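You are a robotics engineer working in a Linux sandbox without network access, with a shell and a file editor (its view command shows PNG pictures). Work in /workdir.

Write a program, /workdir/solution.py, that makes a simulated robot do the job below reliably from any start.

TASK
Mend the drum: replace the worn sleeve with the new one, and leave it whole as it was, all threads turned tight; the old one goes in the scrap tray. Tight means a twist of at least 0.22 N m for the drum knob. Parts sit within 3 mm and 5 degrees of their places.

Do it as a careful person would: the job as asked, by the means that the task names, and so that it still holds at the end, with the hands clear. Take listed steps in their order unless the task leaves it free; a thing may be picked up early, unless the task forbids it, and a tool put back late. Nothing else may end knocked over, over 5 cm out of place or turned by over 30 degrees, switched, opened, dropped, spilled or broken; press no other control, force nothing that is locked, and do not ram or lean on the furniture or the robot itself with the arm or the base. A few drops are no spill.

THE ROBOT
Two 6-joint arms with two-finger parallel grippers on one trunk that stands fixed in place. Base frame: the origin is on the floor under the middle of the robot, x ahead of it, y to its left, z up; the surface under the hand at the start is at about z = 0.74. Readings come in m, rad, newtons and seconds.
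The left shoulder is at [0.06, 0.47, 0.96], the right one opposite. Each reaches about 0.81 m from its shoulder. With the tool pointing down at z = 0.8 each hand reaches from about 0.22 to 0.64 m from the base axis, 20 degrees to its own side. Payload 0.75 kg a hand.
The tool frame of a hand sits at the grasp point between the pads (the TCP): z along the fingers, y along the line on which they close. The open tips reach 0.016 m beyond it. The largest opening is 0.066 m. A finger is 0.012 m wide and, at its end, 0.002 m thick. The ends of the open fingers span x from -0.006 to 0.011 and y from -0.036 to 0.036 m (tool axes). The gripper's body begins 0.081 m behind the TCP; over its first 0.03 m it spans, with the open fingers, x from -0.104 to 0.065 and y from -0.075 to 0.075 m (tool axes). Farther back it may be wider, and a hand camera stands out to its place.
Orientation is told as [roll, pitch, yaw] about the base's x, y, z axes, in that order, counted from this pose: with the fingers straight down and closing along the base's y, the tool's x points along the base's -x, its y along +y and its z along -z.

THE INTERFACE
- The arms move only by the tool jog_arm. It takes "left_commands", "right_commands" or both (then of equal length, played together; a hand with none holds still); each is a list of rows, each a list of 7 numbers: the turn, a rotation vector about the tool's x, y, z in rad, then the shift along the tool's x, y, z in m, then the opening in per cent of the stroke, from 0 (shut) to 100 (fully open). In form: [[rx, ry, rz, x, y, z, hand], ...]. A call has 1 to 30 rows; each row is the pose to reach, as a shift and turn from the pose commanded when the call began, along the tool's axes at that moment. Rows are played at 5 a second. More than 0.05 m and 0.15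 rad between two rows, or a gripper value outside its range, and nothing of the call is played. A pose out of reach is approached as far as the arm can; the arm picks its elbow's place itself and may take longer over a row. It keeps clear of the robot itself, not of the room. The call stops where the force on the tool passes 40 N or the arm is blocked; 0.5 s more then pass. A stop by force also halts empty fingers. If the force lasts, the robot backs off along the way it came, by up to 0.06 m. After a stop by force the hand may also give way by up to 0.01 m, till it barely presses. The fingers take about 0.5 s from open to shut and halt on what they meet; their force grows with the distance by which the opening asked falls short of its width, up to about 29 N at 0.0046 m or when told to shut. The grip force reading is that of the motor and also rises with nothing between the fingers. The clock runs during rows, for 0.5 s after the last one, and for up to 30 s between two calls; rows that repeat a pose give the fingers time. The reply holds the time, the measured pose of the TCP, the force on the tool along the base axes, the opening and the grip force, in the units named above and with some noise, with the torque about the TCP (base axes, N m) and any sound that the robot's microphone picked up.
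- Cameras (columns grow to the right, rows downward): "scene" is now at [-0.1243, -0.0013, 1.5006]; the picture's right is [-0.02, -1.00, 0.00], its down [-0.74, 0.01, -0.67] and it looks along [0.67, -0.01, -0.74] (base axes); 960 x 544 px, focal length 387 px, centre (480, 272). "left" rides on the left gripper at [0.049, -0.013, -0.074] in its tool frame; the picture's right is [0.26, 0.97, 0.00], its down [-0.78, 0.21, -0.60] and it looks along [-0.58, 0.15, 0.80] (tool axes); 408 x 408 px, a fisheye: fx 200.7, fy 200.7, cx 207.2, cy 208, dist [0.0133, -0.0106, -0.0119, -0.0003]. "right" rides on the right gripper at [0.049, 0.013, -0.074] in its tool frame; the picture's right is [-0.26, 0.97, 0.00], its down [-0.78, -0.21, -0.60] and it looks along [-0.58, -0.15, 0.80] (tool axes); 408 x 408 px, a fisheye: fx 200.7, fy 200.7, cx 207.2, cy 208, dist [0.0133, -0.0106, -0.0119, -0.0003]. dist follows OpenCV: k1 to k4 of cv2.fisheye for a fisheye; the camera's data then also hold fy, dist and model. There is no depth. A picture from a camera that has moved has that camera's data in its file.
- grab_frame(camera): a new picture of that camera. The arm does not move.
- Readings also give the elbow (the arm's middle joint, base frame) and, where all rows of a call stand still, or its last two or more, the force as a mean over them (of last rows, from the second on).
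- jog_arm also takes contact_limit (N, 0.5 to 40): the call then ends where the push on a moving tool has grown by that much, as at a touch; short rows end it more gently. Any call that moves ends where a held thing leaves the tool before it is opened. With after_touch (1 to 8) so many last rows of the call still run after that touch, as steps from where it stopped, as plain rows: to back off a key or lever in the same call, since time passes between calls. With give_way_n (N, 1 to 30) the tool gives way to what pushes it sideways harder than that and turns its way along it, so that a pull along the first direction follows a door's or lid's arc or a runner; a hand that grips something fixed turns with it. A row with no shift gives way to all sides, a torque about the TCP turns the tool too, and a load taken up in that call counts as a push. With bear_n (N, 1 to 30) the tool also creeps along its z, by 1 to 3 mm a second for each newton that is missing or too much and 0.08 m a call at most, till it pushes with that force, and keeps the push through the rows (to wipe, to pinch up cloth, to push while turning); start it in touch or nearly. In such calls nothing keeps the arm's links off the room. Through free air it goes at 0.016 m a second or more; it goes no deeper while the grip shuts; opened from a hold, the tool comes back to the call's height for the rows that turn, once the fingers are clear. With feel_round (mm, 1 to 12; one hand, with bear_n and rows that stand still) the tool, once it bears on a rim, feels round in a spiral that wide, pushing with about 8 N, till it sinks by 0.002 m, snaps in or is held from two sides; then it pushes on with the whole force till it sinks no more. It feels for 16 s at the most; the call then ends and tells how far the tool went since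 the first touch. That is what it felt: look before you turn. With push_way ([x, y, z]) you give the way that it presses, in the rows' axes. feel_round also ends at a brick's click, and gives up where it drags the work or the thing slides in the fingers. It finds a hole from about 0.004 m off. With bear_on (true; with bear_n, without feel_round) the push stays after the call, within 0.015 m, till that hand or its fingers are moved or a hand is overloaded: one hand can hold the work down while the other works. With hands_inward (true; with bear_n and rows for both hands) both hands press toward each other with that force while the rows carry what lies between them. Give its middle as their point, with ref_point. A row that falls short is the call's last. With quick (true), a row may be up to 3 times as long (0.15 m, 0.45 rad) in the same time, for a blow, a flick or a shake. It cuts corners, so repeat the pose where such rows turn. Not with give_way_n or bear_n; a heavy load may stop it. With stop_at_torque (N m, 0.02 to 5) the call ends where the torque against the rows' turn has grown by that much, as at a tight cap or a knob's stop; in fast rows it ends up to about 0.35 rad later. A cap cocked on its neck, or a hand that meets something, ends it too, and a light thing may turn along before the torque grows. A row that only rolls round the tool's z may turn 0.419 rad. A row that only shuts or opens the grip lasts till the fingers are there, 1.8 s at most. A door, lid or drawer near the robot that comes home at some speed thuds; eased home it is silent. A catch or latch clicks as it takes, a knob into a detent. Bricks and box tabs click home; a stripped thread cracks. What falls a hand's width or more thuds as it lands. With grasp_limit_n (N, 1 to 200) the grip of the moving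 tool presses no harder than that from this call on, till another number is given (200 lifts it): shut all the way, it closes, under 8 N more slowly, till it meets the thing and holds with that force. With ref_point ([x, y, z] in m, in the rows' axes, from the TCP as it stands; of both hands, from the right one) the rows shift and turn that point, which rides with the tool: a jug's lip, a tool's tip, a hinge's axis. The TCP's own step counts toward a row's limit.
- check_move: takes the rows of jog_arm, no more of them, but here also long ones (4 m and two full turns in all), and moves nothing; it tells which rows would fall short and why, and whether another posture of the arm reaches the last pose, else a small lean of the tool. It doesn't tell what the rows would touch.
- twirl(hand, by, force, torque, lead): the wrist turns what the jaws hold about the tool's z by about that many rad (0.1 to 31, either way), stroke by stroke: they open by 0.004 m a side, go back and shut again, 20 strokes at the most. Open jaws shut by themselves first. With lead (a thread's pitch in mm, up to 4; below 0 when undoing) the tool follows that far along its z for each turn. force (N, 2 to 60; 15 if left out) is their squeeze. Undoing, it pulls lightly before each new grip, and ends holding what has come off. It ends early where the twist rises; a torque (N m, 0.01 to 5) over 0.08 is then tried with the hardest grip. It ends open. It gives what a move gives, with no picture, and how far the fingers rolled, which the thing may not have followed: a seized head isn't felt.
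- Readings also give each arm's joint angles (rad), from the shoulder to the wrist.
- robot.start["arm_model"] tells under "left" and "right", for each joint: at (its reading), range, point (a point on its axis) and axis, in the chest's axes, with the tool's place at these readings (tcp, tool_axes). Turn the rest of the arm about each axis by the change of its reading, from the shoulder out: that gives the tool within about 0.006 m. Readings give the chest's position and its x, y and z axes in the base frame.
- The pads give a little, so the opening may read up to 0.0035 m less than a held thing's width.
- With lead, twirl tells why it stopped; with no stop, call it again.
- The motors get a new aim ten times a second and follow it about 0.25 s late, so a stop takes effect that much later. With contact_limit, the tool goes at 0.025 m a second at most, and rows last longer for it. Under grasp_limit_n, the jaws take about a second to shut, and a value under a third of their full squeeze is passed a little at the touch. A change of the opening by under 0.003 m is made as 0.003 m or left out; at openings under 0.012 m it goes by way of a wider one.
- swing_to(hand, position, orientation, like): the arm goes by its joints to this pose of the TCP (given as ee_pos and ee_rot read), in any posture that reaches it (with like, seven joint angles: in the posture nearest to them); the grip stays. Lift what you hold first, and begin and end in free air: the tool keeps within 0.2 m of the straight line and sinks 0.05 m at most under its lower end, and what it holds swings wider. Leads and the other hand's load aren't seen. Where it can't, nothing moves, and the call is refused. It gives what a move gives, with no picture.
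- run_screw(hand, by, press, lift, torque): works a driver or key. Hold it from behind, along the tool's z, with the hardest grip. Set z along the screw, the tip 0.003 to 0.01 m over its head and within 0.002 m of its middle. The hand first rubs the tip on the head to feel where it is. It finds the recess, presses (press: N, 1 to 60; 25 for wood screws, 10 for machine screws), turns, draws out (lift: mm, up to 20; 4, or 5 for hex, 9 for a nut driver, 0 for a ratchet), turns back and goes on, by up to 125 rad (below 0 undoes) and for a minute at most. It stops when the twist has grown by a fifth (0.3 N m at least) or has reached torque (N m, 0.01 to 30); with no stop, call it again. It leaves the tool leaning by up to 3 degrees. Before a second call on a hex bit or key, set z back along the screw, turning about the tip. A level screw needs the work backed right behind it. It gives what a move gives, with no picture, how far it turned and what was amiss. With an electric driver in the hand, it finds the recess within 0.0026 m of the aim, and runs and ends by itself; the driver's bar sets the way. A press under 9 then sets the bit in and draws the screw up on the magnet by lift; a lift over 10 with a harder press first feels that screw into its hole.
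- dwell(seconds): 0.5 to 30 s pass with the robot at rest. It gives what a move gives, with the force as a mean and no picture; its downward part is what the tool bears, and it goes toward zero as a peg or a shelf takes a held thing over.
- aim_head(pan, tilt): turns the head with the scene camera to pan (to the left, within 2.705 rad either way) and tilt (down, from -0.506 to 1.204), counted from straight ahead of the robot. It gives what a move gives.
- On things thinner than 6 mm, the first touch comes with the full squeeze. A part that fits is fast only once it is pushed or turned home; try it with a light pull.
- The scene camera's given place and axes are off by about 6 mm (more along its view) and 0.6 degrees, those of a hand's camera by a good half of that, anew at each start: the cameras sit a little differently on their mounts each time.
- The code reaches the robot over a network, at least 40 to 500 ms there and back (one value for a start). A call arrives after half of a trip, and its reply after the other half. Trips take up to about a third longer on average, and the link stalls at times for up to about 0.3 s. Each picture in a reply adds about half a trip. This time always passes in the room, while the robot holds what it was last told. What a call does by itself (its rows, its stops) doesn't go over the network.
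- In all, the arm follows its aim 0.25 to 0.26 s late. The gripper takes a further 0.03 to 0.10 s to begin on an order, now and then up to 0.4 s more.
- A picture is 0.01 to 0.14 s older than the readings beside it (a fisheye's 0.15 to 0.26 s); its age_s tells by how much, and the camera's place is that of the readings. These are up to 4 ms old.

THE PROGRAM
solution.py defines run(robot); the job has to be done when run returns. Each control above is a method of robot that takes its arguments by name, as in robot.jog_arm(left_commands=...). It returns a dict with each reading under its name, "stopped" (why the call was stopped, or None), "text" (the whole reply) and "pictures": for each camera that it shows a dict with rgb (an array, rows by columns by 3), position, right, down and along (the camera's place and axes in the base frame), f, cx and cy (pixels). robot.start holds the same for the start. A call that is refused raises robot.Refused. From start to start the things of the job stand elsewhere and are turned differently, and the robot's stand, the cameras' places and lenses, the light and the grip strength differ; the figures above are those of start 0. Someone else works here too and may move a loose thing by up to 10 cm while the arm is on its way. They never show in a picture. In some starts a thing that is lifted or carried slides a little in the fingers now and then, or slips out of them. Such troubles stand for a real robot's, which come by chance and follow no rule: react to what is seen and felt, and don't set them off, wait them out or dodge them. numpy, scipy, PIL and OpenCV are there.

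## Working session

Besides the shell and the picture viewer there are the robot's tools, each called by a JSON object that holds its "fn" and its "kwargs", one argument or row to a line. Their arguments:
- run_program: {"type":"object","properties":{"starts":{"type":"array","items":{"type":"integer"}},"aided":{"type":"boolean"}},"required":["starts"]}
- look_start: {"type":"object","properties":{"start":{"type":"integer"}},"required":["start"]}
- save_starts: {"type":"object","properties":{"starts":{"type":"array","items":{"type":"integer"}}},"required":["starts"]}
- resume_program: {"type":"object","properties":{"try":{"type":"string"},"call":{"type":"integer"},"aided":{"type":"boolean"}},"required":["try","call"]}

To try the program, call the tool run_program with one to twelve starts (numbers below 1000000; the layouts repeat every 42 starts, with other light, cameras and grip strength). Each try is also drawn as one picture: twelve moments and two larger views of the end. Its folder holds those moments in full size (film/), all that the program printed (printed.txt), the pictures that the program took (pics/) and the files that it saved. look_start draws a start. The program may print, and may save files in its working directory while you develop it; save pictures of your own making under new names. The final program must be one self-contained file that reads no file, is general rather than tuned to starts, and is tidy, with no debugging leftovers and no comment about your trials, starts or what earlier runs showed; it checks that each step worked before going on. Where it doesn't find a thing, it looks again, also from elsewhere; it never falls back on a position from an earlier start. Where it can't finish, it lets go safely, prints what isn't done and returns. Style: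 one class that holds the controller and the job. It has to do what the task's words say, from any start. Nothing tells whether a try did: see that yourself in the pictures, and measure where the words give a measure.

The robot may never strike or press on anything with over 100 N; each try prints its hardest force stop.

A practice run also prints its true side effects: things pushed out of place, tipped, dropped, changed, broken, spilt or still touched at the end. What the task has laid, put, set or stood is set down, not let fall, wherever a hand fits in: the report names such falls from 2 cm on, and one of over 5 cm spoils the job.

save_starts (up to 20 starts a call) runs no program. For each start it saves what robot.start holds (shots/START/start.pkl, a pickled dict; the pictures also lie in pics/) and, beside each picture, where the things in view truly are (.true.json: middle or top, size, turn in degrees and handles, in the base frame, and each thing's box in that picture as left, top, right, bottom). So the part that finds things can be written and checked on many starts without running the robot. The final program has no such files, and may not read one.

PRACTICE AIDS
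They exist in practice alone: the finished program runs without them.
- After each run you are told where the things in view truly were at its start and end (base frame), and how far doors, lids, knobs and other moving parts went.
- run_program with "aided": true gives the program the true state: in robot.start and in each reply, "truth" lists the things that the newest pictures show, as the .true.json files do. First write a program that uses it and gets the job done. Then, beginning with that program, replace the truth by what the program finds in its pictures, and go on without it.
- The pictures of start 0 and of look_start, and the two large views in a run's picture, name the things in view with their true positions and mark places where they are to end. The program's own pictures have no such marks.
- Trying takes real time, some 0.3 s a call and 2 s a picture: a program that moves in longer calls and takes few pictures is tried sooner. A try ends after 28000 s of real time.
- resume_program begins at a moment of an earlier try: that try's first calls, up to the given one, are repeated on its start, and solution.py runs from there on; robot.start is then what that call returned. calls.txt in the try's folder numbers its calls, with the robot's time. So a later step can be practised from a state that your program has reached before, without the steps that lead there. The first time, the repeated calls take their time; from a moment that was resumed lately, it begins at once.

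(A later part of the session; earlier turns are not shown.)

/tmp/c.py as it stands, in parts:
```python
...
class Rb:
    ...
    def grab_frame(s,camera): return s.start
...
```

```bash
cd /workdir && cat src/9_dev.py; head -c 1500 runs/043_start41/plays.txt; ls dev
```

```text
import pickle, traceback
np.set_printoptions(suppress=True, linewidth=200, precision=3)
NAMES={'post':'drum setting post','scrap tray':'scrap tray','knob':'drum knob','flange':'thick alloy flange','blue sleeve':'blue fine sleeve','worn sleeve':'worn sleeve','new sleeve':'new sleeve'}
class Spy:
    def __init__(s,robot): s.r=robot; s.start=robot.start; s.Refused=robot.Refused; s.T={}; s.n=0; s.t=0; s.pics=0; s.eat(robot.start)
    def eat(s,r):
        for t in r.get('truth',[]):
            if 'centre' in t: s.T[t['name']]=t
        s.t=r.get('time',s.t); s.last=r
    def __getattr__(s,k):
        def f(**a):
            s.n+=1; r=getattr(s.r,k)(**a); s.eat(r); return r
        return f
class Dev(DrumMender):
    def __init__(s,robot): s.out=open('notes.txt','w'); s.log=[]; s.plays=open('plays.txt','w'); super().__init__(Spy(robot))
    def note(s,*a): print(f'{s.robot.n} t{s.robot.t:.0f}',*a,file=s.out,flush=True)
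    def snap(s,camera):
        if len(s.log)>2: s.log[-3][1].rgb=None
        v=super().snap(camera); v.k=len(s.log); s.log.append((s.robot.last['pictures'][camera],v,dict(s.robot.T))); v.state=next(((a.name,a.q,a.read,a.width) for a in s.arms if a.name==camera),None); return v
    def tr(s,c):
        m=s.robot.T.get('sanding drum parts board')
        return s.mat.p+s.mat.R@turn(-UP*np.radians(m['yaw']+90))@(np.array(c)-np.r_[m['centre'][:2],MAT_Z]) if m else np.array(c)
    def seen(s,v,th,fit):
        t=s.robot.T.get(NAMES[th.name]); o=[]
        if t: o=['true',t['centre'],t.get('yaw'),t.get('tilt')]
        if th.place=='hand': o+=['held',(th.held[0]*1e3).round(1),np.degrees(th.held[1][:2,2]).round(1)]
        s.note(f'  pic{v.k} m{v.fit.quality:.2f}',th.name,(fit.p*1e3).round(1),f'q{fit.quality:.2f}',*o)
    def heard(s,arm,r):
        extra=[l for l in r['text'].split('\n') if l and not l.startswith(('left','right','chest','head','time','stops so'))]
        if extra: s.note('HEARD',extra,r[arm.name+'_wrist_force'])
    def say(s,arm,tag):
        p,R=s.pose(arm); o=[]
        if arm.load: o=['load-post',((p+R@arm.load.held[0]-s.post.p*FLAT)*1e3).round(1)]
        s.note(tag,(p*1e3).round(1),np.degrees(R[:2,2]).round(1),f'roll {s.roll_of(arm,p,R):.3f} w',arm.width,'Fz',arm.push,'Tz',round(arm.twist,2),*o)
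    def play(s,arm,rows,aims,**o):
        a0=arm.aim.copy()
        try: return super().play(arm,rows,aims,**o)
        finally: print(s.robot.n,f't{s.robot.t:.1f}',arm.name[0],len(rows),'row',(np.array(rows[-1])*1e3).round(),'a0',(a0*1e3).round(),'aim',(aims[-1]*1e3).round(),'aim-q',((aims[-1]-arm.q)*1e3).round(),'p',(s.pose(arm)[0]*1e3).round(1),'w',arm.width,'F',s.robot.last[arm.name+'_wrist_force'],s.robot.last['stopped'] or '',file=s.plays,flush=True)
    def settle(s,arm,p,R,within=0.001):
        print('settle',(p*1e3).round(1),file=s.plays); super().settle(arm,p,R,within)
    def trouble(s):
        import sys; e=sys.exc_info(); w=[f.name for f in traceback.extract_tb(e[2])]; s.note('TROUBLE',repr(e[1]),w); s.where(*NAMES)
    def where(s,*names):
        if not s.robot.T: return
        s.robot.grab_frame(camera='scene'); T=s.robot.T
        s.note('TRUTH',*[f"{n} {T[NAMES[n]]['centre']} {T[NAMES[n]].get('yaw')} {T[NAMES[n]].get('tilt')};" for n in names if NAMES[n] in T])
def run(robot):
    s=Dev(robot)
    try: s.mend()
    except Exception: s.note(traceback.format_exc()); print(traceback.format_exc()[-300:])
    pickle.dump(dict(mat=(s.mat.p,s.mat.R),log=[dict(pic=p,p=v.p,R=v.R,T=T,mat_colour=v.mat_colour,arm=v.state) for p,v,T in s.log]),open('log.pkl','wb'))
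5 t5.1 l 10 row [-10. -16.  -3.  31. 168.  26.] a0 [ 509.  -58. 1458.   -1. 1727.  506.] aim [  -4. -319. 1813.   -3. 1618.   -4.] aim-q [ -6. -27.  -2.   3.  -5.  -7.] p [ 329.7  470.7 1078.7] w 0.0659 F [9.6, -0.8, 4.7] 
6 t9.9 r 20 row [  16.   -4.    1.  -44. -440.  -36.] a0 [1091.  505.  866.   -1. 1756. 1090.] aim [  -4. -294. 1799.   -3. 1626.   -4.] aim-q [ -8.  -2. -15.   6.   5.  -9.] p [ 329.9 -470.7 1079.2] w 0.0659 F [-10.4, 1.6, -8.0] 
12 t19.9 r 22 row [  -23.    -4. -1155.    69.   460.    44.] a0 [  -2. -294. 1801.   -8. 1625.   -1.] aim [1150.  526.  892.    3. 1711.   -4.] aim-q [  1.  -3. -23.   1.  13.  -7.] p [ 264.6  -13.3 1026.9] w 0.0659 F [-9.7, -23.2, -9.6] 
15 t24.4 r 12 row [ 40.  14. 903.  -2. -17.   7.] a0 [1151.  526.  897.    3. 1706.   -2.] aim [1130.  562.  862.  -26. 1734.  875.] aim-q [ -2. -11.   1.  -1.  -5.  10.] p [ 263.6  -20.9 1030.5] w 0.0659 F [2.5, 6.4, 6.2] 
18 t27.7 r 7 row [-34. -36.   0.  42.  27. -22.] a0 [1128.  566.  862.  -24. 1738.  872.] aim [1232.  516.  876.  -32. 1728.  974.] aim-q [ -1. -48.   6.   2.  -6.   0.] p [ 217.3   -3.3 1032. ] w 0.0659 F [7.0, 20.7, 4.1] 
21 t33.9 r 22 row [  30.   60.  241.    7. -480.  -36.] a0 [1235.  516.  876.  -34. 1728.  975.] aim [  29. -238. 1757.  -27. 1638.   14.] aim-q [  4.   3. -17.  -7.   6.   2.] p [ 329.4 -470.3 1079.9] w 0.0659 F [-11.7, 1.5, -9.6] 
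22 t37.0 l 12 row [  23.    6.  583.  -61. -219.   52.] a0 [  -3. -318. 1815.   -6. 1617.   -2.] aim [ 579.  110. 1518.    3.base.py
ed.py
exp0.py
exp_cal.py
exp_drop.py
exp_drop2.py
exp_knob.py
exp_lay.py
exp_tight.py
exp_wind.py
exp_zone.py
fing.py
fit.py
keep
lib.py
mont.py
off.py
solution_030.py
solution_033.py
solution_041.py
```

```bash
cd /workdir && cat dev/exp_tight.py; grep -E "^(4[0-9]|47[0-9]|48[0-2]) " runs/043_start41/plays.txt | sed -E 's/ a0 .* p \[/ p [/' | cut -c1-230
cat > dev/exp_undo.py <<'E'
def run(robot):
    def show(tag,r): print(tag,'z',r['left_ee_pos'][2],'yaw',r['left_ee_rot'][2],'Fz',r['left_wrist_force'][2],'Tz',r['left_torque'][2],r['stopped'] or '',[l for l in r['text'].split('\n') if 'heard' in l] or '')
    def truth():
        T=robot.grab_frame(camera='left')['truth']
        print('   ',*[f"{t['name'][-11:]} {t['centre'][2]} y{t['yaw']} ;" for t in T if 'centre' in t and any(k in t['name'] for k in ('post','alloy','knob'))])
    show('start',robot.start); truth()
    for i in range(20):
        show(-i,robot.jog_arm(left_commands=[[0,0,-0.01,0,0,0,0]]))
        if i%10==9: truth()
    for i in range(30):
        show(i,robot.jog_arm(left_commands=[[0,0,0.01 if i<22 else 0.015,0,0,0,0]]))
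        if i%10==9: truth()
    robot.jog_arm(left_commands=[[0,0,0,0,0,0,90]]); truth()
E
cp dev/exp_undo.py solution.py
```

```text
class Exp(Dev):
    def snap(s,camera):
        v=super().snap(camera); s.log[-1]=(None,v,None); return v
    def tq(s,arm,tag):
        T=np.array(s.robot.last[arm.name+'_torque']); R=arm.read[1]
        s.note('TQ',tag,f'Tz {T[2]:.2f} tool {-T@R[:,2]:.2f} roll {s.roll_of(arm,*s.pose(arm)):.3f} w {arm.width}',s.robot.last[arm.name+'_wrist_force'])
    def swing(s,arm,angle,lean,*a,**o):
        r=super().swing(arm,angle,lean,*a,**o)
        if o.get('stop_at_torque'): s.tq(arm,'run')
        return r
    def wind_up(s,arm):
        s.nudge(arm,-0.01); s.tq(arm,'pressed'); tw=[0]
        while len(tw)<10 and min(tw[-2:])<0.47:
            s.swing(arm,-0.015,0.0); tw.append(arm.twist); s.tq(arm,'wind')
            s.robot.grab_frame(camera=arm.name); T=s.robot.T; s.note('   yaw',T['drum setting post']['yaw'],wrap(T['drum knob']['yaw']-T['drum setting post']['yaw'],360))
        return min(tw[-2:])>=0.47
def run(robot):
    s=Exp(robot)
    try:
        s.attempt(s.get_ready); arm=s.fitter=s.nearer_arm(s.post.p)
        for rep in range(3):
            s.close_in(arm,s.knob,s.knob_lean()); s.note('LEAN',round(s.knob_range(arm)[0],2))
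            for k in range(3):
                lean,angle=s.seize_knob(arm,1); ok=k>0
                for press in (0.009,0.015,0.021):
                    if not ok:
                        s.nudge(arm,-press); s.swing(arm,0.15,0.0,0.05); s.tq(arm,'crack'); ok=arm.twist>-0.35
                        s.robot.grab_frame(camera=arm.name); T=s.robot.T; s.note('   yaw',T['drum setting post']['yaw'],wrap(T['drum knob']['yaw']-T['drum setting post']['yaw'],360))
                        if not ok: s.swing(arm,-0.1,0.0,0.05)
                if k: s.wind_up(arm)
                s.swing(arm,min(angle-0.15,1.0),lean,press=0.002)
            s.note('LEAN',round(lean,2)); s.release(arm); s.screw(); s.where('post','knob')
    except Exception: s.note(traceback.format_exc()); print(traceback.format_exc()[-300:])
    s.make_way()
42 t64.2 l 2 row [-60.  -5.  -2.  -7.   5. -26.] p [483.3 215.7 895.3] w 0.0599 F [18.8, -9.8, -1.4] 
43 t65.4 l 2 row [ 59.  -3. -13.   5.  -7.  23.] p [483.3 218.  892.7] w 0.0599 F [-0.1, -0.4, 3.2] 
44 t66.9 l 1 row [0. 0. 0. 0. 0. 0.] p [482.7 218.5 892.4] w 0.0352 F [-13.0, 7.4, 1.0] 
45 t68.1 l 3 row [ 3.  0. -1.  0. -2. 12.] p [483.1 218.5 892.1] w 0.0352 F [7.3, -3.7, 19.5] 
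46 t69.3 l 3 row [   0.    0. -150.    0.    0.    0.] p [483.  218.6 892. ] w 0.0352 F [8.6, -4.9, 20.5] 
47 t72.2 l 11 row [    0.     0. -4062.     0.     0.     0.] p [483.  218.  892.2] w 0.0352 F [-8.1, 3.2, 15.5] 
48 t73.2 l 1 row [0. 0. 0. 0. 0. 0.] p [481.1 218.8 881.3] w 0.0603 F [2.7, -1.7, 5.7] 
49 t74.4 l 3 row [ 26.  41.  13.   7.   1. -35.] p [481.4 218.6 891.5] w 0.0603 F [1.0, 0.9, -9.0] 
470 t591.0 l 2 row [  0.   0. 247.   0.   0.   0.] p [486.7 216.9 889.2] w 0.0355 F [1.6, -2.2, 18.1] 
471 t592.0 l 2 row [  0.   0. 247.   0.   0.   0.] p [486.7 216.8 889.1] w 0.0355 F [2.1, -1.1, 18.2] 
472 t593.0 l 2 row [  0.   0. 247.   0.   0.   0.] p [486.8 216.7 889. ] w 0.0355 F [5.9, -3.2, 19.5] 
473 t594.0 l 2 row [  0.   0. 247.   0.   0.   0.] p [486.8 216.5 889. ] w 0.0355 F [-3.2, 0.9, 14.9] 
474 t595.0 l 2 row [  0.   0. 247.   0.   0.   0.] p [486.8 216.4 888.9] w 0.0355 F [-2.6, 0.8, 15.6] 
475 t596.0 l 2 row [  0.   0. 247.   0.   0.   0.] p [486.8 216.  889. ] w 0.0355 F [-4.6, 1.3, 14.2] 
476 t597.1 l 2 row [  0.   0. 247.   0.   0.   0.] p [486.8 215.9 888.8] w 0.0355 F [-4.1, 1.4, 15.1] 
477 t598.1 l 2 row [  0.   0. 247.   0.   0.   0.] p [486.7 215.8 888.7] w 0.0355 F [-5.3, 0.7, 11.9] 
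478 t599.3 l 2 row [  0.   0. 247.   0.   0.   0.] p [486.8 215.4 888.3] w 0.0355 F [-0.2, 0.8, 0.7] stopped in row 2 (left hand): the torque grew by the amount asked; the commanded pose is now the measured one
479 t600.5 l 3 row [-4. -6. -1. -1.  1.  9.] p [487.2 215.3 887.8] w 0.0355 F [8.0, -4.3, 14.1] 
480 t601.3 l 1 row [ 0.  0. 15.  0.  0.  0.] p [487.3 215.3 887.9] w 0.0355 F [-2.2, 0.8, 9.1] 
481 t602.1 l 1 row [ 0.  0. 15.  0.  0.  0.] p [487.3 215.2 887.9] w 0.0355 F [-5.9, 3.1, 6.9] 
482 t602.9 l 1 row [ 0.  0. 15.  0.  0.  0.] p [487.3 215.2 887.9] w 0.0355 F [-5.7, 2.2, 10.0] 
```

{"fn": "resume_program", "kwargs": {
  "try": "043_start41",
  "call": 482,
  "aided": true
}}

```text
start 41: the program ran to its end; ended at 645 s after 58 calls; force stops 0; side effects: none; picture: runs/047_start41/film.png
truly, at the start (base frame, m): drum setting post middle [0.492, 0.226, 0.816], turned -123.0 degrees; wide steel flange middle [0.492, 0.226, 0.779], turned -123.0 degrees; new sleeve middle [0.365, 0.392, 0.769], turned -153.0 degrees; blue fine sleeve middle [0.492, 0.226, 0.839], turned -123.0 degrees; thick alloy flange middle [0.492, 0.226, 0.864], turned -123.0 degrees; drum knob middle [0.492, 0.226, 0.88], turned -123.0 degrees; worn sleeve middle [0.492, 0.226, 0.801], turned -123.0 degrees; scrap tray top [0.475, 0.019, 0.754], turned -86.0 degrees; scrap tray middle [0.475, 0.019, 0.764], turned -86.0 degrees; sanding drum parts board middle [0.398, 0.264, 0.745], turned -86.0 degrees
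truly, at the end (base frame, m): drum setting post middle [0.497, 0.224, 0.816], turned -127.0 degrees; wide steel flange middle [0.497, 0.224, 0.779], turned -127.0 degrees; new sleeve middle [0.497, 0.224, 0.801], turned -169.0 degrees; blue fine sleeve middle [0.497, 0.224, 0.839], turned -124.0 degrees; thick alloy flange middle [0.497, 0.224, 0.863], turned -123.0 degrees; drum knob middle [0.497, 0.224, 0.88], turned -57.0 degrees; worn sleeve middle [0.475, 0.017, 0.773], turned -141.0 degrees; scrap tray top [0.475, 0.019, 0.754], turned -86.0 degrees; sanding drum parts board middle [0.399, 0.264, 0.745], turned -86.0 degrees; scrap tray middle [0.475, 0.019, 0.764], turned -86.0 degrees; sanding drum leaflet middle [0.713, 0.093, 0.873], turned -87.0 degrees; blue work t-shirt middle [0.712, 0.529, 0.784], its own corners (two of the hem, then the upper outer ends) [[0.618, 0.521, 0.743], [0.722, 0.547, 0.742], [0.631, 0.401, 0.752], [0.643, 0.589, 0.741]], the middle of its top edge [0.822, 0.497, 0.745], 12% lying open
-0.948 Fz 10.5 Tz 0.51  
-1 z 0.8869 yaw -0.949 Fz 6.6 Tz 0.38  
-2 z 0.8869 yaw -0.949 Fz 6.9 Tz 0.22  
-3 z 0.8869 yaw -0.948 Fz 6.9 Tz 0.16  
-4 z 0.8869 yaw -0.948 Fz 8.7 Tz 0.02  
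-5 z 0.8869 yaw -0.944 Fz 7.6 Tz -0.14  
-6 z 0.8868 yaw -0.932 Fz 9.3 Tz -0.09  
-7 z 0.8868 yaw -0.92 Fz 6.9 Tz -0.04  
-8 z 0.8868 yaw -0.916 Fz 9.1 Tz -0.11  
-9 z 0.8868 yaw -0.908 Fz 5.9 Tz -0.14  
    etting post 0.816 y-123.0 ; lloy flange 0.863 y-120.0 ; drum knob 0.879 y-52.0 ;
-10 z 0.8867 yaw -0.895 Fz 9.8 Tz -0.08  
-11 z 0.8866 yaw -0.883 Fz 12.6 Tz -0.13  
-12 z 0.8866 yaw -0.871 Fz 7.4 Tz -0.1  
-13 z 0.8867 yaw -0.862 Fz 5.7 Tz -0.1  
-14 z 0.8867 yaw -0.85 Fz 3.7 Tz -0.08  
-15 z 0.8867 yaw -0.841 Fz 4.4 Tz -0.06  
-16 z 0.8867 yaw -0.838 Fz 4.9 Tz -0.1  
-17 z 0.8868 yaw -0.823 Fz 4.5 Tz -0.08  
-18 z 0.8868 yaw -0.814 Fz 3.5 Tz -0.09  
-19 z 0.8868 yaw -0.801 Fz 3.0 Tz -0.06  
    etting post 0.816 y-123.0 ; lloy flange 0.863 y-120.0 ; drum knob 0.879 y-47.0 ;
0 z 0.8868 yaw -0.799 Fz 2.6 Tz -0.02  
1 z 0.8868 yaw -0.806 Fz 8.6 Tz 0.12  
2 z 0.8867 yaw -0.82 Fz 3.9 Tz 0.1  
3 z 0.8867 yaw -0.831 Fz 6.4 Tz 0.09  
4 z 0.8867 yaw -0.836 Fz 2.3 Tz 0.09  
5 z 0.8867 yaw -0.843 Fz 7.4 Tz 0.11  
6 z 0.8867 yaw -0.857 Fz 4.4 Tz 0.06  
7 z 0.8867 yaw -0.869 Fz 4.8 Tz 0.09  
8 z 0.8867 yaw -0.872 Fz 5.2 Tz 0.1  
9 z 0.8866 yaw -0.883 Fz 11.7 Tz 0.09  
    etting post 0.816 y-123.0 ; lloy flange 0.863 y-120.0 ; drum knob 0.879 y-51.0 ;
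10 z 0.8866 yaw -0.895 Fz 4.9 Tz 0.07  
11 z 0.8866 yaw -0.909 Fz 2.5 Tz 0.09  
12 z 0.8867 yaw -0.922 Fz 3.8 Tz 0.1  
13 z 0.8867 yaw -0.927 Fz 6.6 Tz 0.09  
14 z 0.8865 yaw -0.929 Fz 12.4 Tz 0.22  
15 z 0.8865 yaw -0.929 Fz 7.2 Tz 0.4  
16 z 0.8865 yaw -0.93 Fz 11.4 Tz 0.45  
17 z 0.8865 yaw -0.934 Fz 10.9 Tz 0.57  
18 z 0.8865 yaw -0.941 Fz 9.1 Tz 0.63  
19 z 0.8865 yaw -0.946 Fz 9.1 Tz 0.67  
    etting post 0.816 y-124.0 ; lloy flange 0.863 y-120.0 ; drum knob 0.879 y-54.0 ;
20 z 0.8864 yaw -0.951 Fz 10.1 Tz 0.7  
21 z 0.8864 yaw -0.96 Fz 7.7 Tz 0.77  
22 z 0.8864 yaw -0.967 Fz 4.5 Tz 0.94  
23 z 0.8864 yaw -0.985 Fz 5.2 Tz 0.86  
24 z 0.8865 yaw -0.99 Fz 3.7 Tz 0.94  
25 z 0.8865 yaw -1.012 Fz 6.3 Tz 0.94  
26 z 0.8863 yaw -1.032 Fz 8.1 Tz 0.89  
27 z 0.8863 yaw -1.035 Fz 3.8 Tz 0.97  
28 z 0.8863 yaw -1.047 Fz 4.3 Tz 1.0  
29 z 0.8863 yaw -1.073 Fz 4.5 Tz 0.9  
    etting post 0.816 y-127.0 ; lloy flange 0.863 y-123.0 ; drum knob 0.879 y-57.0 ;
    etting post 0.816 y-127.0 ; lloy flange 0.863 y-123.0 ; drum knob 0.88 y-57.0 ;
```

{"fn": "resume_program", "kwargs": {
  "try": "043_start41",
  "call": 45,
  "aided": true
}}

```text
start 41: the program ran to its end; ended at 110 s after 58 calls; force stops 0; side effects: none; picture: runs/048_start41/film.png
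truly, at the start (base frame, m): drum setting post middle [0.492, 0.226, 0.816], turned -123.0 degrees; wide steel flange middle [0.492, 0.226, 0.779], turned -123.0 degrees; new sleeve middle [0.365, 0.392, 0.769], turned -153.0 degrees; blue fine sleeve middle [0.492, 0.226, 0.839], turned -123.0 degrees; thick alloy flange middle [0.492, 0.226, 0.864], turned -123.0 degrees; drum knob middle [0.492, 0.226, 0.88], turned -123.0 degrees; worn sleeve middle [0.492, 0.226, 0.801], turned -123.0 degrees; scrap tray top [0.475, 0.019, 0.754], turned -86.0 degrees; scrap tray middle [0.475, 0.019, 0.764], turned -86.0 degrees; sanding drum parts board middle [0.398, 0.264, 0.745], turned -86.0 degrees
truly, at the end (base frame, m): drum setting post middle [0.493, 0.226, 0.816], turned -123.0 degrees; wide steel flange middle [0.493, 0.226, 0.779], turned -123.0 degrees; new sleeve middle [0.365, 0.392, 0.769], turned -153.0 degrees; blue fine sleeve middle [0.493, 0.226, 0.839], turned -123.0 degrees; thick alloy flange middle [0.493, 0.226, 0.864], turned -123.0 degrees; drum knob middle [0.493, 0.226, 0.88], turned -130.0 degrees; worn sleeve middle [0.493, 0.226, 0.801], turned -123.0 degrees; scrap tray top [0.475, 0.019, 0.754], turned -86.0 degrees; sanding drum parts board middle [0.398, 0.264, 0.745], turned -86.0 degrees; scrap tray middle [0.475, 0.019, 0.764], turned -86.0 degrees; sanding drum leaflet middle [0.713, 0.093, 0.873], turned -87.0 degrees; blue work t-shirt middle [0.712, 0.529, 0.784], its own corners (two of the hem, then the upper outer ends) [[0.618, 0.521, 0.743], [0.722, 0.547, 0.742], [0.631, 0.401, 0.752], [0.643, 0.589, 0.741]], the middle of its top edge [0.822, 0.497, 0.745], 12% lying open
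Fz 20.0 Tz -0.17  
-2 z 0.8894 yaw -2.089 Fz 13.7 Tz -0.06  
-3 z 0.8894 yaw -2.079 Fz 13.3 Tz -0.08  
-4 z 0.8894 yaw -2.068 Fz 13.4 Tz -0.07  
-5 z 0.8894 yaw -2.058 Fz 13.7 Tz -0.09  
-6 z 0.8894 yaw -2.049 Fz 14.6 Tz -0.08  
-7 z 0.8893 yaw -2.042 Fz 19.7 Tz -0.18  
-8 z 0.8893 yaw -2.03 Fz 16.0 Tz -0.1  
-9 z 0.8893 yaw -2.019 Fz 15.8 Tz -0.12  
    etting post 0.816 y-123.0 ; lloy flange 0.863 y-123.0 ; drum knob 0.88 y-118.0 ;
-10 z 0.8893 yaw -2.007 Fz 17.6 Tz -0.07  
-11 z 0.8893 yaw -2.0 Fz 15.7 Tz -0.12  
-12 z 0.8893 yaw -1.992 Fz 16.0 Tz -0.08  
-13 z 0.8893 yaw -1.983 Fz 15.6 Tz -0.11  
-14 z 0.8893 yaw -1.967 Fz 17.1 Tz -0.1  
-15 z 0.8893 yaw -1.956 Fz 17.7 Tz -0.13  
-16 z 0.8893 yaw -1.944 Fz 16.6 Tz -0.1  
-17 z 0.8893 yaw -1.934 Fz 16.4 Tz -0.08  
-18 z 0.8893 yaw -1.93 Fz 19.7 Tz -0.15  
-19 z 0.8893 yaw -1.917 Fz 17.3 Tz -0.1  
    etting post 0.816 y-123.0 ; lloy flange 0.864 y-123.0 ; drum knob 0.88 y-112.0 ;
0 z 0.8893 yaw -1.917 Fz 17.3 Tz -0.04  
1 z 0.8893 yaw -1.918 Fz 16.3 Tz 0.09  
2 z 0.8892 yaw -1.935 Fz 20.3 Tz 0.02  
3 z 0.8892 yaw -1.941 Fz 17.7 Tz 0.05  
4 z 0.8892 yaw -1.953 Fz 15.2 Tz 0.07  
5 z 0.8892 yaw -1.965 Fz 15.4 Tz 0.08  
6 z 0.8892 yaw -1.97 Fz 16.2 Tz 0.03  
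7 z 0.8892 yaw -1.983 Fz 15.1 Tz 0.08  
8 z 0.8892 yaw -1.993 Fz 14.3 Tz 0.07  
9 z 0.8892 yaw -2.004 Fz 15.1 Tz 0.08  
    etting post 0.816 y-123.0 ; lloy flange 0.863 y-123.0 ; drum knob 0.88 y-117.0 ;
10 z 0.8892 yaw -2.014 Fz 14.1 Tz 0.05  
11 z 0.8892 yaw -2.025 Fz 14.5 Tz 0.08  
12 z 0.8892 yaw -2.03 Fz 15.5 Tz 0.07  
13 z 0.8892 yaw -2.042 Fz 15.1 Tz 0.07  
14 z 0.8892 yaw -2.054 Fz 13.7 Tz 0.07  
15 z 0.8892 yaw -2.059 Fz 15.3 Tz 0.06  
16 z 0.8891 yaw -2.075 Fz 14.6 Tz 0.07  
17 z 0.8891 yaw -2.077 Fz 15.4 Tz 0.07  
18 z 0.8891 yaw -2.089 Fz 14.1 Tz 0.07  
19 z 0.8891 yaw -2.1 Fz 12.7 Tz 0.09  
    etting post 0.816 y-123.0 ; lloy flange 0.864 y-123.0 ; drum knob 0.88 y-122.0 ;
20 z 0.8891 yaw -2.112 Fz 15.2 Tz 0.06  
21 z 0.8891 yaw -2.124 Fz 14.5 Tz 0.06  
22 z 0.8891 yaw -2.137 Fz 17.3 Tz 0.07  
23 z 0.889 yaw -2.149 Fz 13.0 Tz 0.04  
24 z 0.889 yaw -2.169 Fz 13.8 Tz 0.05  
25 z 0.889 yaw -2.182 Fz 14.6 Tz 0.08  
26 z 0.8889 yaw -2.194 Fz 13.1 Tz 0.05  
27 z 0.8889 yaw -2.208 Fz 18.7 Tz 0.09  
28 z 0.8889 yaw -2.229 Fz 10.5 Tz 0.05  
29 z 0.889 yaw -2.241 Fz 19.8 Tz 0.07  
    etting post 0.816 y-123.0 ; lloy flange 0.863 y-123.0 ; drum knob 0.88 y-130.0 ;
    etting post 0.816 y-123.0 ; lloy flange 0.864 y-123.0 ; drum knob 0.88 y-130.0 ;
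```

```bash
cd /workdir && head -5 runs/048_start41/printed.txt; head -4 runs/047_start41/printed.txt; cat > dev/exp_more.py <<'E'
def run(robot):
    out=open('more.txt','w')
    def show(tag,r): print(tag,'z',r['left_ee_pos'][2],'yaw',r['left_ee_rot'][2],'Fz',r['left_wrist_force'][2],'Tz',r['left_torque'][2],r['stopped'] or '',[l for l in r['text'].split('\n') if not l.startswith(('left','right','chest','head','time','stops so'))] or '',file=out,flush=True); return r['left_torque'][2]
    def truth():
        T=robot.grab_frame(camera='left')['truth']
        print('   ',*[f"{t['name'][-11:]} {t['centre'][2]} y{t['yaw']} ;" for t in T if 'centre' in t and any(k in t['name'] for k in ('post','alloy','knob'))],file=out,flush=True)
        return T
    show('start',robot.start); print([t for t in truth() if 'knob' in t['name'] or 'post' in t['name']],file=out)
    for i in range(40):
        t=show(i,robot.jog_arm(left_commands=[[0,0,0.01 if i<10 else 0.04,0,0,0,0]]))
        if i%10==9: truth()
        if t>0.8: break
    robot.jog_arm(left_commands=[[0,0,0,0,0,0,90]]); truth()
E
cp dev/exp_more.py solution.py
```

```text
start z 0.8894 yaw -2.112 Fz 20.2 Tz -0.03  
    etting post 0.816 y-123.0 ; lloy flange 0.864 y-123.0 ; drum knob 0.88 y-123.0 ;
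0 z 0.8894 yaw -2.112 Fz 18.1 Tz -0.05  
-1 z 0.8894 yaw -2.107 Fz 20.0 Tz -0.17  
-2 z 0.8894 yaw -2.089 Fz 13.7 Tz -0.06  
start z 0.8869 yaw -0.948 Fz 9.1 Tz 0.6  
    etting post 0.816 y-123.0 ; lloy flange 0.863 y-120.0 ; drum knob 0.879 y-54.0 ;
0 z 0.8869 yaw -0.948 Fz 10.5 Tz 0.51  
-1 z 0.8869 yaw -0.949 Fz 6.6 Tz 0.38  
```

{"fn": "resume_program", "kwargs": {
  "try": "043_start41",
  "call": 45,
  "aided": true
}}

```text
start 41: the program ran to its end; ended at 103 s after 47 calls; force stops 0; side effects: none; picture: runs/049_start41/film.png
truly, at the start (base frame, m): drum setting post middle [0.492, 0.226, 0.816], turned -123.0 degrees; wide steel flange middle [0.492, 0.226, 0.779], turned -123.0 degrees; new sleeve middle [0.365, 0.392, 0.769], turned -153.0 degrees; blue fine sleeve middle [0.492, 0.226, 0.839], turned -123.0 degrees; thick alloy flange middle [0.492, 0.226, 0.864], turned -123.0 degrees; drum knob middle [0.492, 0.226, 0.88], turned -123.0 degrees; worn sleeve middle [0.492, 0.226, 0.801], turned -123.0 degrees; scrap tray top [0.475, 0.019, 0.754], turned -86.0 degrees; scrap tray middle [0.475, 0.019, 0.764], turned -86.0 degrees; sanding drum parts board middle [0.398, 0.264, 0.745], turned -86.0 degrees
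truly, at the end (base frame, m): drum setting post middle [0.492, 0.226, 0.816], turned -123.0 degrees; wide steel flange middle [0.492, 0.226, 0.779], turned -123.0 degrees; new sleeve middle [0.365, 0.392, 0.769], turned -153.0 degrees; blue fine sleeve middle [0.492, 0.226, 0.839], turned -123.0 degrees; thick alloy flange middle [0.493, 0.226, 0.863], turned -123.0 degrees; drum knob middle [0.492, 0.226, 0.88], turned 164.0 degrees; worn sleeve middle [0.492, 0.226, 0.801], turned -123.0 degrees; scrap tray top [0.475, 0.019, 0.754], turned -86.0 degrees; sanding drum parts board middle [0.398, 0.264, 0.745], turned -86.0 degrees; scrap tray middle [0.475, 0.019, 0.764], turned -86.0 degrees; sanding drum leaflet middle [0.713, 0.093, 0.873], turned -87.0 degrees; blue work t-shirt middle [0.712, 0.529, 0.784], its own corners (two of the hem, then the upper outer ends) [[0.618, 0.521, 0.743], [0.722, 0.547, 0.742], [0.631, 0.401, 0.752], [0.643, 0.589, 0.741]], the middle of its top edge [0.822, 0.497, 0.745], 12% lying open
```

```bash
cd /workdir && cat runs/049_start41/more.txt | cut -c1-900
```

```text
start z 0.8894 yaw -2.112 Fz 20.2 Tz -0.03  
    etting post 0.816 y-123.0 ; lloy flange 0.864 y-123.0 ; drum knob 0.88 y-123.0 ;
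[{'name': 'drum setting post', 'centre': [0.492, 0.226, 0.816], 'size': [0.124, 0.124, 0.132], 'yaw': -123.0, 'tilt': 0, 'foot_top_z': [0.75, 0.882]}, {'name': 'drum knob', 'centre': [0.492, 0.226, 0.88], 'size': [0.042, 0.036, 0.023], 'yaw': -123.0, 'tilt': 0, 'foot_top_z': [0.869, 0.892]}]
0 z 0.8894 yaw -2.117 Fz 17.4 Tz 0.08  
1 z 0.8893 yaw -2.126 Fz 19.7 Tz 0.06  
2 z 0.8893 yaw -2.13 Fz 12.3 Tz 0.1  
3 z 0.8893 yaw -2.142 Fz 12.2 Tz 0.08  
4 z 0.8893 yaw -2.154 Fz 13.3 Tz 0.1  
5 z 0.8892 yaw -2.157 Fz 13.1 Tz 0.07  
6 z 0.8892 yaw -2.17 Fz 13.3 Tz 0.09  
7 z 0.8892 yaw -2.182 Fz 15.6 Tz 0.09  
8 z 0.8892 yaw -2.192 Fz 13.8 Tz 0.08  
9 z 0.8892 yaw -2.203 Fz 13.4 Tz 0.04  
    etting post 0.816 y-123.0 ; lloy flange 0.864 y-123.0 ; drum knob 0.88 y-128.0 ;
10 z 0.8891 yaw -2.243 Fz 17.0 Tz 0.04  
11 z 0.889 yaw -2.281 Fz 19.1 Tz 0.07  
12 z 0.8889 yaw -2.321 Fz 12.0 Tz 0.1  
13 z 0.8887 yaw -2.361 Fz 11.3 Tz 0.06  
14 z 0.8885 yaw -2.398 Fz 14.9 Tz 0.11  
15 z 0.8884 yaw -2.438 Fz 11.5 Tz 0.11  
16 z 0.8882 yaw -2.478 Fz 13.0 Tz 0.04  
17 z 0.8881 yaw -2.517 Fz 18.6 Tz 0.12  
18 z 0.8879 yaw -2.557 Fz 10.0 Tz 0.1  
19 z 0.8877 yaw -2.599 Fz 11.4 Tz 0.13  
    etting post 0.816 y-123.0 ; lloy flange 0.863 y-123.0 ; drum knob 0.88 y-150.0 ;
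20 z 0.8874 yaw -2.635 Fz 16.0 Tz 0.16  
21 z 0.8872 yaw -2.677 Fz 10.2 Tz 0.12  
22 z 0.887 yaw -2.721 Fz 13.8 Tz 0.04  
23 z 0.887 yaw -2.761 Fz 10.3 Tz 0.09  
24 z 0.887 yaw -2.797 Fz 9.9 Tz 0.04  
25 z 0.887 yaw -2.838 Fz 11.6 Tz 0.06  
26 z 0.887 yaw -2.881 Fz 11.0 Tz 0.06  
27 z 0.887 yaw -2.922 Fz 10.9 Tz 0.07  
28 z 0.887 yaw -2.96 Fz 11.2 Tz 0.02  
29 z 0.887 yaw -3.0 Fz 10.3 Tz 0.07  
    etting post 0.816 y-123.0 ; lloy flange 0.863 y-123.0 ; drum knob 0.88 y-173.0 ;
30 z 0.8869 yaw -3.039 Fz 10.9 Tz 0.07  
31 z 0.8869 yaw -3.077 Fz 10.1 Tz 0.1  
32 z 0.8869 yaw -3.119 Fz 12.5 Tz 0.09  
33 z 0.8869 yaw 3.124 Fz 11.6 Tz 0.08  
34 z 0.8869 yaw 3.084 Fz 10.7 Tz 0.12  
35 z 0.8869 yaw 3.046 Fz 11.5 Tz 0.07  
36 z 0.8869 yaw 3.005 Fz 10.7 Tz 0.09  
37 z 0.8869 yaw 2.963 Fz 10.5 Tz 0.07  
38 z 0.8869 yaw 2.923 Fz 11.0 Tz 0.08  
39 z 0.8867 yaw 2.883 Fz 9.0 Tz 0.08  
    etting post 0.816 y-123.0 ; lloy flange 0.863 y-123.0 ; drum knob 0.88 y164.0 ;
    etting post 0.816 y-123.0 ; lloy flange 0.863 y-123.0 ; drum knob 0.88 y164.0 ;
```

```bash
cd /workdir && grep -h " crack " runs/*/notes.txt | awk '{print $NF}' | sort -n | uniq -c | head -40; cat dev/exp_knob.py | head -60; grep -l "twirl" runs/*/calls.txt | head -20; grep -l "^.* TQ " runs/*/notes.txt
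```

```text
      1 -0.35
      1 -0.28
      2 -0.27
      1 -0.26
      2 -0.25
      1 -0.24
      4 -0.23
      3 -0.21
      6 -0.2
      9 -0.19
     14 -0.18
     16 -0.17
     13 -0.16
     16 -0.15
     28 -0.14
     23 -0.13
     23 -0.12
     25 -0.11
     24 -0.1
     28 -0.09
     32 -0.08
     19 -0.07
     19 -0.06
     15 -0.05
     13 -0.04
     12 -0.03
      6 -0.02
      3 -0.01
      2 -0.0
      2 0.0
      1 0.01
      1 7.7]
      1 8.6]
      1 9.4]
      1 10.2]
      1 11.8]
      1 11.9]
      1 12.0]
      1 12.1]
      1 12.2]


def run(robot):
    s=Dev(robot); rng=np.random.default_rng(1)
    try:
        for t in (s.knob,s.flange,s.blue): t.place='mat'
        for a in s.arms:
            s.release(a); p=a.points[1]+[0.3,-0.25*np.sign(a.points[1][1]),0.12]; s.fly(a,p,s.attitude(a,p))
        s.get_ready(); arm=s.fitter; th=s.knob; roll=0
        for k in range(14):
            t=s.robot.T[NAMES[th.name]]; p=s.tr(t['centre']); R=s.attitude(arm,p,roll)
            s.travel(arm,p+UP*0.06,R); s.look(arm); s.settle(arm,s.grasp_point(th,p,R),R,0.002); s.grip(arm,0); w=arm.width
            d=np.array([0.38,0.42,0.9+0.04*rng.random()]); R=s.attitude(arm,d,rng.uniform(-2,2),rng.uniform(0,0.15+0.08*k)); s.travel(arm,d,R)
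            rows=[[0,0,0,0,0.02*j*(k%2),0,0.0 if j<0 else 100.0] for j in (-1,-2,-3,-3,-2,-1,0,1,2)]
            r=s.robot.jog_arm(**{arm.name+'_commands':rows}); s.take(r); arm.opening=100.; arm.aim=arm.q-s.slack(arm,arm.q)[0]
            s.move(arm,d+UP*0.04,s.attitude(arm,d),step=0.02); s.look(arm); s.robot.grab_frame(camera='scene')
            t=s.robot.T[NAMES[th.name]]; print(k,w,'lean %.2f'%lean_of(R),t['centre'],t['yaw'],t['tilt'],len(s.log)-1); roll=rng.uniform(-1,1)
    except Exception: s.note(traceback.format_exc()); print(traceback.format_exc()[-500:])
    pickle.dump(dict(mat=(s.mat.p,s.mat.R),log=[dict(pic=p,p=v.p,R=v.R,T=T,mat_colour=v.mat_colour,arm=v.state) for p,v,T in s.log]),open('log.pkl','wb'))
runs/005_start0/calls.txt
runs/022_start20/notes.txt
runs/022_start24/notes.txt
runs/022_start28/notes.txt
runs/022_start31/notes.txt
runs/022_start42/notes.txt
runs/022_start52/notes.txt
runs/023_start20/notes.txt
runs/023_start24/notes.txt
runs/023_start28/notes.txt
runs/023_start29/notes.txt
runs/023_start31/notes.txt
runs/023_start39/notes.txt
runs/023_start52/notes.txt
```

```bash
cd /workdir && grep -v "pic[0-9]" runs/022_start42/notes.txt | cut -c1-150 | awk '!/TQ run/ || NR%4==0' | head -120; grep -n twirl -B2 -A6 runs/005_start0/solution.py | tail -40; cat runs/005_start0/printed.txt | cut -c1-250 | tail -30
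```

```text
2 t1 mount [-3.262  2.458  4.934  1.959 -0.75  -7.699] 0.9857142857142858
4 t3 mount [ 5.143 -4.544 -1.45   0.278  0.259  4.008] 1.0
34 t54 LEAN 0.0
52 t76 TQ run Tz 0.06 tool 0.08 roll 2.242 w 0.0351 [5.8, -4.7, 21.9]
56 t81 TQ run Tz 0.14 tool 0.13 roll 1.271 w 0.0351 [-1.0, 1.5, 16.7]
60 t85 TQ run Tz 0.09 tool 0.10 roll 0.303 w 0.0354 [-0.9, 2.0, 13.9]
64 t90 TQ run Tz 0.06 tool 0.07 roll -0.660 w 0.0354 [-1.8, 3.9, 13.1]
68 t94 HEARD ['stopped in row 2 (left hand): the torque grew by the amount asked; the commanded pose is now the measured one'] [-7.0, 6.9, -1.0]
68 t94 screw -0.2 [350.7  85.3 887.1] [ 0.3 -0.9] roll -1.507 w 0.0357 Fz -1.0 Tz -0.05
69 t96 TQ pressed Tz 0.01 tool 0.03 roll -1.495 w 0.0354 [5.1, -7.2, 14.3]
70 t97 TQ wind Tz 0.23 tool 0.25 roll -1.493 w 0.0354 [2.0, -2.7, 10.3]
71 t97    yaw -106.0 -152.0
72 t98 TQ wind Tz 0.37 tool 0.39 roll -1.495 w 0.0354 [1.3, -3.1, 10.8]
73 t98    yaw -106.0 -152.0
74 t99 TQ wind Tz 0.62 tool 0.62 roll -1.498 w 0.0354 [-3.7, 3.7, 6.3]
75 t99    yaw -106.0 -152.0
76 t100 TQ wind Tz 0.72 tool 0.73 roll -1.505 w 0.0354 [-5.5, 5.3, 6.6]
77 t100    yaw -106.0 -152.0
78 t101 TQ wind Tz 0.82 tool 0.84 roll -1.514 w 0.0354 [2.2, -5.0, 11.5]
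79 t101    yaw -106.0 -152.0
80 t103 TQ wind Tz 0.84 tool 0.83 roll -1.524 w 0.0354 [-1.5, -0.7, 9.2]
81 t103    yaw -107.0 -152.0
85 t108 FINAL -0.001400283834142424
86 t108 TRUTH post [0.357, 0.091, 0.816] -107.0 0; knob [0.357, 0.091, 0.88] 101.0 0;
102 t131 LEAN 0.0
119 t153 TQ run Tz 0.06 tool 0.07 roll 1.832 w 0.0351 [0.1, 1.6, 18.2]
123 t157 TQ run Tz 0.09 tool 0.11 roll 0.851 w 0.0351 [2.4, -1.1, 21.3]
125 t159 HEARD ['stopped in row 2 (left hand): the torque grew by the amount asked; the commanded pose is now the measured one'] [1.0, -1.6, -0.1]
125 t159 screw -0.6 [353.2  84.7 889.7] [ 0.9 -1.1] roll 0.572 w 0.0354 Fz -0.1 Tz -0.06
126 t161 TQ pressed Tz 0.02 tool 0.04 roll 0.581 w 0.0354 [6.5, -8.4, 12.3]
127 t162 TQ wind Tz 0.23 tool 0.24 roll 0.581 w 0.0354 [-0.3, -1.2, 6.2]
128 t162    yaw -107.0 -152.0
129 t163 TQ wind Tz 0.33 tool 0.34 roll 0.581 w 0.0354 [1.2, -1.8, 10.6]
130 t163    yaw -107.0 -152.0
131 t164 TQ wind Tz 0.60 tool 0.62 roll 0.579 w 0.0354 [0.0, -2.2, 8.1]
132 t164    yaw -107.0 -152.0
133 t165 TQ wind Tz 0.64 tool 0.65 roll 0.571 w 0.0354 [0.4, -1.9, 6.0]
134 t165    yaw -107.0 -152.0
135 t166 TQ wind Tz 0.70 tool 0.72 roll 0.555 w 0.0354 [-0.8, -0.9, 5.6]
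136 t166    yaw -107.0 -152.0
137 t167 TQ wind Tz 0.82 tool 0.83 roll 0.546 w 0.0354 [1.2, 0.0, 4.4]
138 t167    yaw -108.0 -152.0
139 t168 TQ wind Tz 0.66 tool 0.68 roll 0.528 w 0.0357 [1.1, -1.3, 12.8]
140 t168    yaw -108.0 -152.0
141 t170 TQ wind Tz 0.79 tool 0.79 roll 0.520 w 0.0357 [-2.7, 2.7, 4.7]
142 t170    yaw -109.0 -152.0
143 t171 TQ wind Tz 0.90 tool 0.89 roll 0.506 w 0.0357 [-8.7, 9.1, 0.7]
144 t171    yaw -109.0 -152.0
148 t176 FINAL -0.0010148066012327095
149 t176 TRUTH post [0.358, 0.09, 0.816] -110.0 0; knob [0.358, 0.09, 0.88] 99.0 0;
166 t201 LEAN 0.0
183 t221 TQ run Tz 0.04 tool 0.07 roll 1.123 w 0.0351 [-0.1, 1.0, 15.2]
187 t225 TQ run Tz 0.03 tool 0.05 roll 0.137 w 0.0351 [1.4, -2.6, 13.3]
190 t229 HEARD ['stopped in row 2 (left hand): the torque grew by the amount asked; the commanded pose is now the measured one'] [-7.7, 7.8, -1.2]
190 t229 TQ run Tz 0.00 tool -0.02 roll -0.531 w 0.0354 [-7.7, 7.8, -1.2]
190 t229 screw -0.7 [353.9  83.8 888.1] [-0.2 -1.8] roll -0.531 w 0.0354 Fz -1.2 Tz 0.0
191 t230 TQ pressed Tz 0.07 tool 0.10 roll -0.517 w 0.0354 [6.0, -7.2, 14.5]
192 t231 TQ wind Tz 0.20 tool 0.23 roll -0.517 w 0.0354 [4.6, -6.0, 12.6]
193 t231    yaw -110.0 -152.0
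194 t232 TQ wind Tz 0.48 tool 0.48 roll -0.519 w 0.0354 [-3.0, 1.9, 6.8]
195 t232    yaw -110.0 -152.0
196 t233 TQ wind Tz 0.59 tool 0.62 roll -0.522 w 0.0354 [3.7, -3.5, 14.3]
197 t233    yaw -110.0 -152.0
198 t234 TQ wind Tz 0.67 tool 0.70 roll -0.534 w 0.0354 [2.2, -3.4, 8.0]
199 t234    yaw -110.0 -152.0
200 t236 TQ wind Tz 0.76 tool 0.78 roll -0.548 w 0.0354 [-4.2, 3.7, 9.8]
201 t236    yaw -110.0 -152.0
202 t237 TQ wind Tz 0.78 tool 0.82 roll -0.563 w 0.0354 [1.4, -2.1, 9.2]
203 t237    yaw -111.0 -152.0
207 t242 FINAL -0.0011791533513765828
208 t242 TRUTH post [0.36, 0.09, 0.816] -111.0 0; knob [0.36, 0.09, 0.88] 97.0 0;
320-    s.grip(L,0); s.say(L,'grip'); s.see(L); s.where('drum knob','drum setting post')
321-    for i in range(6):
322:        s.take(robot.twirl(hand='left',by=-6.28,force=25,torque=0.6,lead=-1.5)); s.say(L,'twirl'); s.where('drum knob','drum setting post'); s.see(L)
323-        if 'off' in s.reply['text']: break
mount [ 0.7 -0.4  1.2 -2.5  1.4 -1. ] 1.0
  look 0  [ -1.8  -4.8   3.9   0.9 -40.7 -56.6] 128
park t 4.0 [ 350.2 -398.  1079.4] tilt [ 0.2 -0.4] yaw -0.1 w 0.0661 0.0 F [14.4, 5.0, 8.3] [-0.1, 0.37, -0.03] miss [11.  1.  1. -8. -3. 13.] 
above t 6.2 [353.2  95.8 976.4] tilt [-0.2  0.4] yaw -45.9 w 0.0661 0.1 F [-12.6, 17.4, -4.4] [0.39, 0.17, 0.01] miss [ -2.  -9.  26.  -1. -10.   0.] 
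  look 1  [ 0.6  0.8 -1.4 -0.4  3.1  4.9] 111
above t 8.9 [354.6  91.5 923.4] tilt [-0.1 -0.2] yaw -46.0 w 0.0661 0.1 F [14.8, -20.1, 0.6] [0.41, 0.19, -0.04] miss [-0.  1.  4.  3. -6. -1.] 
  look 2  [ 0.9  0.2 -1.4 -0.8 -0.2 -2.2] 85
at t 10.4 [355.3  92.6 894.2] tilt [ 0.2 -0.1] yaw -45.9 w 0.0661 0.0 F [3.6, -2.6, 6.7] [0.24, 0.31, 0.0] miss [-1. -5.  4. -1. -2.  1.] 
  look 3  [-0.3  0.3 -0.3 -0.9 -1.1 -1.3] 78
grip t 12.2 [354.5  93.1 893.2] tilt [0.4 0. ] yaw -45.9 w 0.0353 28.9 F [4.1, -6.2, 6.8] [0.21, -0.01, -0.01] miss [-1. -5.  4. -1. -2.  1.] 
  look 4  [-0.1  0.1 -0.7 -1.5  0.6 -0.6] 74
   TRUTH [('drum knob', [0.355, 0.092, 0.88], -106.0, 0), ('drum setting post', [0.355, 0.092, 0.816], -106.0, 0)]
twirl t 54.7 [354.6  92.6 897.7] tilt [-0.3  0.1] yaw 93.4 w 0.0409 22.6 F [2.2, -3.7, 4.1] [-0.04, 0.32, -0.02] miss [-1. -5.  4. -1. -2.  1.] ['fingers rolled: -3.089', 'strokes: 5', 'stopped: the arm has no room for the strokes']
   TRUTH [('drum knob', [0.355, 0.093, 0.881], 63.0, 0), ('drum setting post', [0.355, 0.093, 0.816], -106.0, 0)]
  look 5  [-0.4 -1.  -0.7  0.7 -0.9  5. ] 69
twirl t 128.5 [353.9  93.9 897.6] tilt [-0.3  0.5] yaw 97.1 w 0.0619 0.0 F [2.5, -3.9, 0.9] [0.14, 0.23, 0.03] miss [-1. -5.  4. -1. -2.  1.] ['fingers rolled: -5.76', 'strokes: 6']
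   TRUTH [('drum knob', [0.355, 0.093, 0.882], 34.0, 0), ('drum setting post', [0.355, 0.093, 0.816], -105.0, 0)]
  look 6  [-0.3 -0.3 -0.2 -1.3  0.9  0.8] 79
twirl t 192.3 [354.4  92.7 909. ] tilt [-2.  1.] yaw 97.4 w 0.0655 0.1 F [0.4, 0.1, -1.7] [-0.37, -0.24, 0.04] miss [-1. -5.  4. -1. -2.  1.] ['stopped: the force on the tool changed by as much as was asked; the commanded pose is now the measured one
   TRUTH [('drum knob', [0.355, 0.093, 0.882], 34.0, 0), ('drum setting post', [0.355, 0.093, 0.816], -105.0, 0)]
  look 7  [ 0.2 -0.3 -0.1 -1.  -0.6 -0.5] 80
twirl t 247.9 [354.6  92.  929.4] tilt [-3.1  1.7] yaw 33.6 w 0.0658 0.0 F [-0.8, 1.9, -1.8] [-0.37, -0.2, 0.05] miss [-1. -5.  4. -1. -2.  1.] ['stopped: the force on the tool changed by as much as was asked; the commanded pose is now the measured o
   TRUTH [('drum knob', [0.355, 0.093, 0.882], 66.0, 0), ('drum setting post', [0.355, 0.093, 0.816], -105.0, 0)]
  look 8  [ 0.4 -0.1 -0.3 -1.7  0.8 -1.6] 91
twirl t 252.1 [354.9  92.  929.1] tilt [-3.2  1.7] yaw 33.5 w 0.0 13.4 F [-1.5, 2.8, -2.2] [-0.32, -0.14, 0.05] miss [-1. -5.  4. -1. -2.  1.] ['fingers rolled: 0.0', 'strokes: 0', 'stopped: the jaws are shut, and hold nothing']
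   TRUTH [('drum knob', [0.355, 0.093, 0.882], 66.0, 0), ('drum setting post', [0.355, 0.093, 0.816], -105.0, 0)]
  look 9  [ 0.1 -0.  -0.3 -0.6 -0.4 -1.6] 68
twirl t 254.8 [354.8  92.  929.2] tilt [-3.2  1.7] yaw 33.5 w 0.0 13.5 F [-1.3, 0.8, -2.2] [-0.31, -0.13, 0.03] miss [-1. -5.  4. -1. -2.  1.] ['fingers rolled: 0.0', 'strokes: 0', 'stopped: the jaws are shut, and hold nothing']
   TRUTH [('drum knob', [0.355, 0.093, 0.882], 66.0, 0), ('drum setting post', [0.355, 0.093, 0.816], -105.0, 0)]
  look 10  [ 0.1 -0.1 -0.2 -0.7 -0.4 -1.4] 68
```

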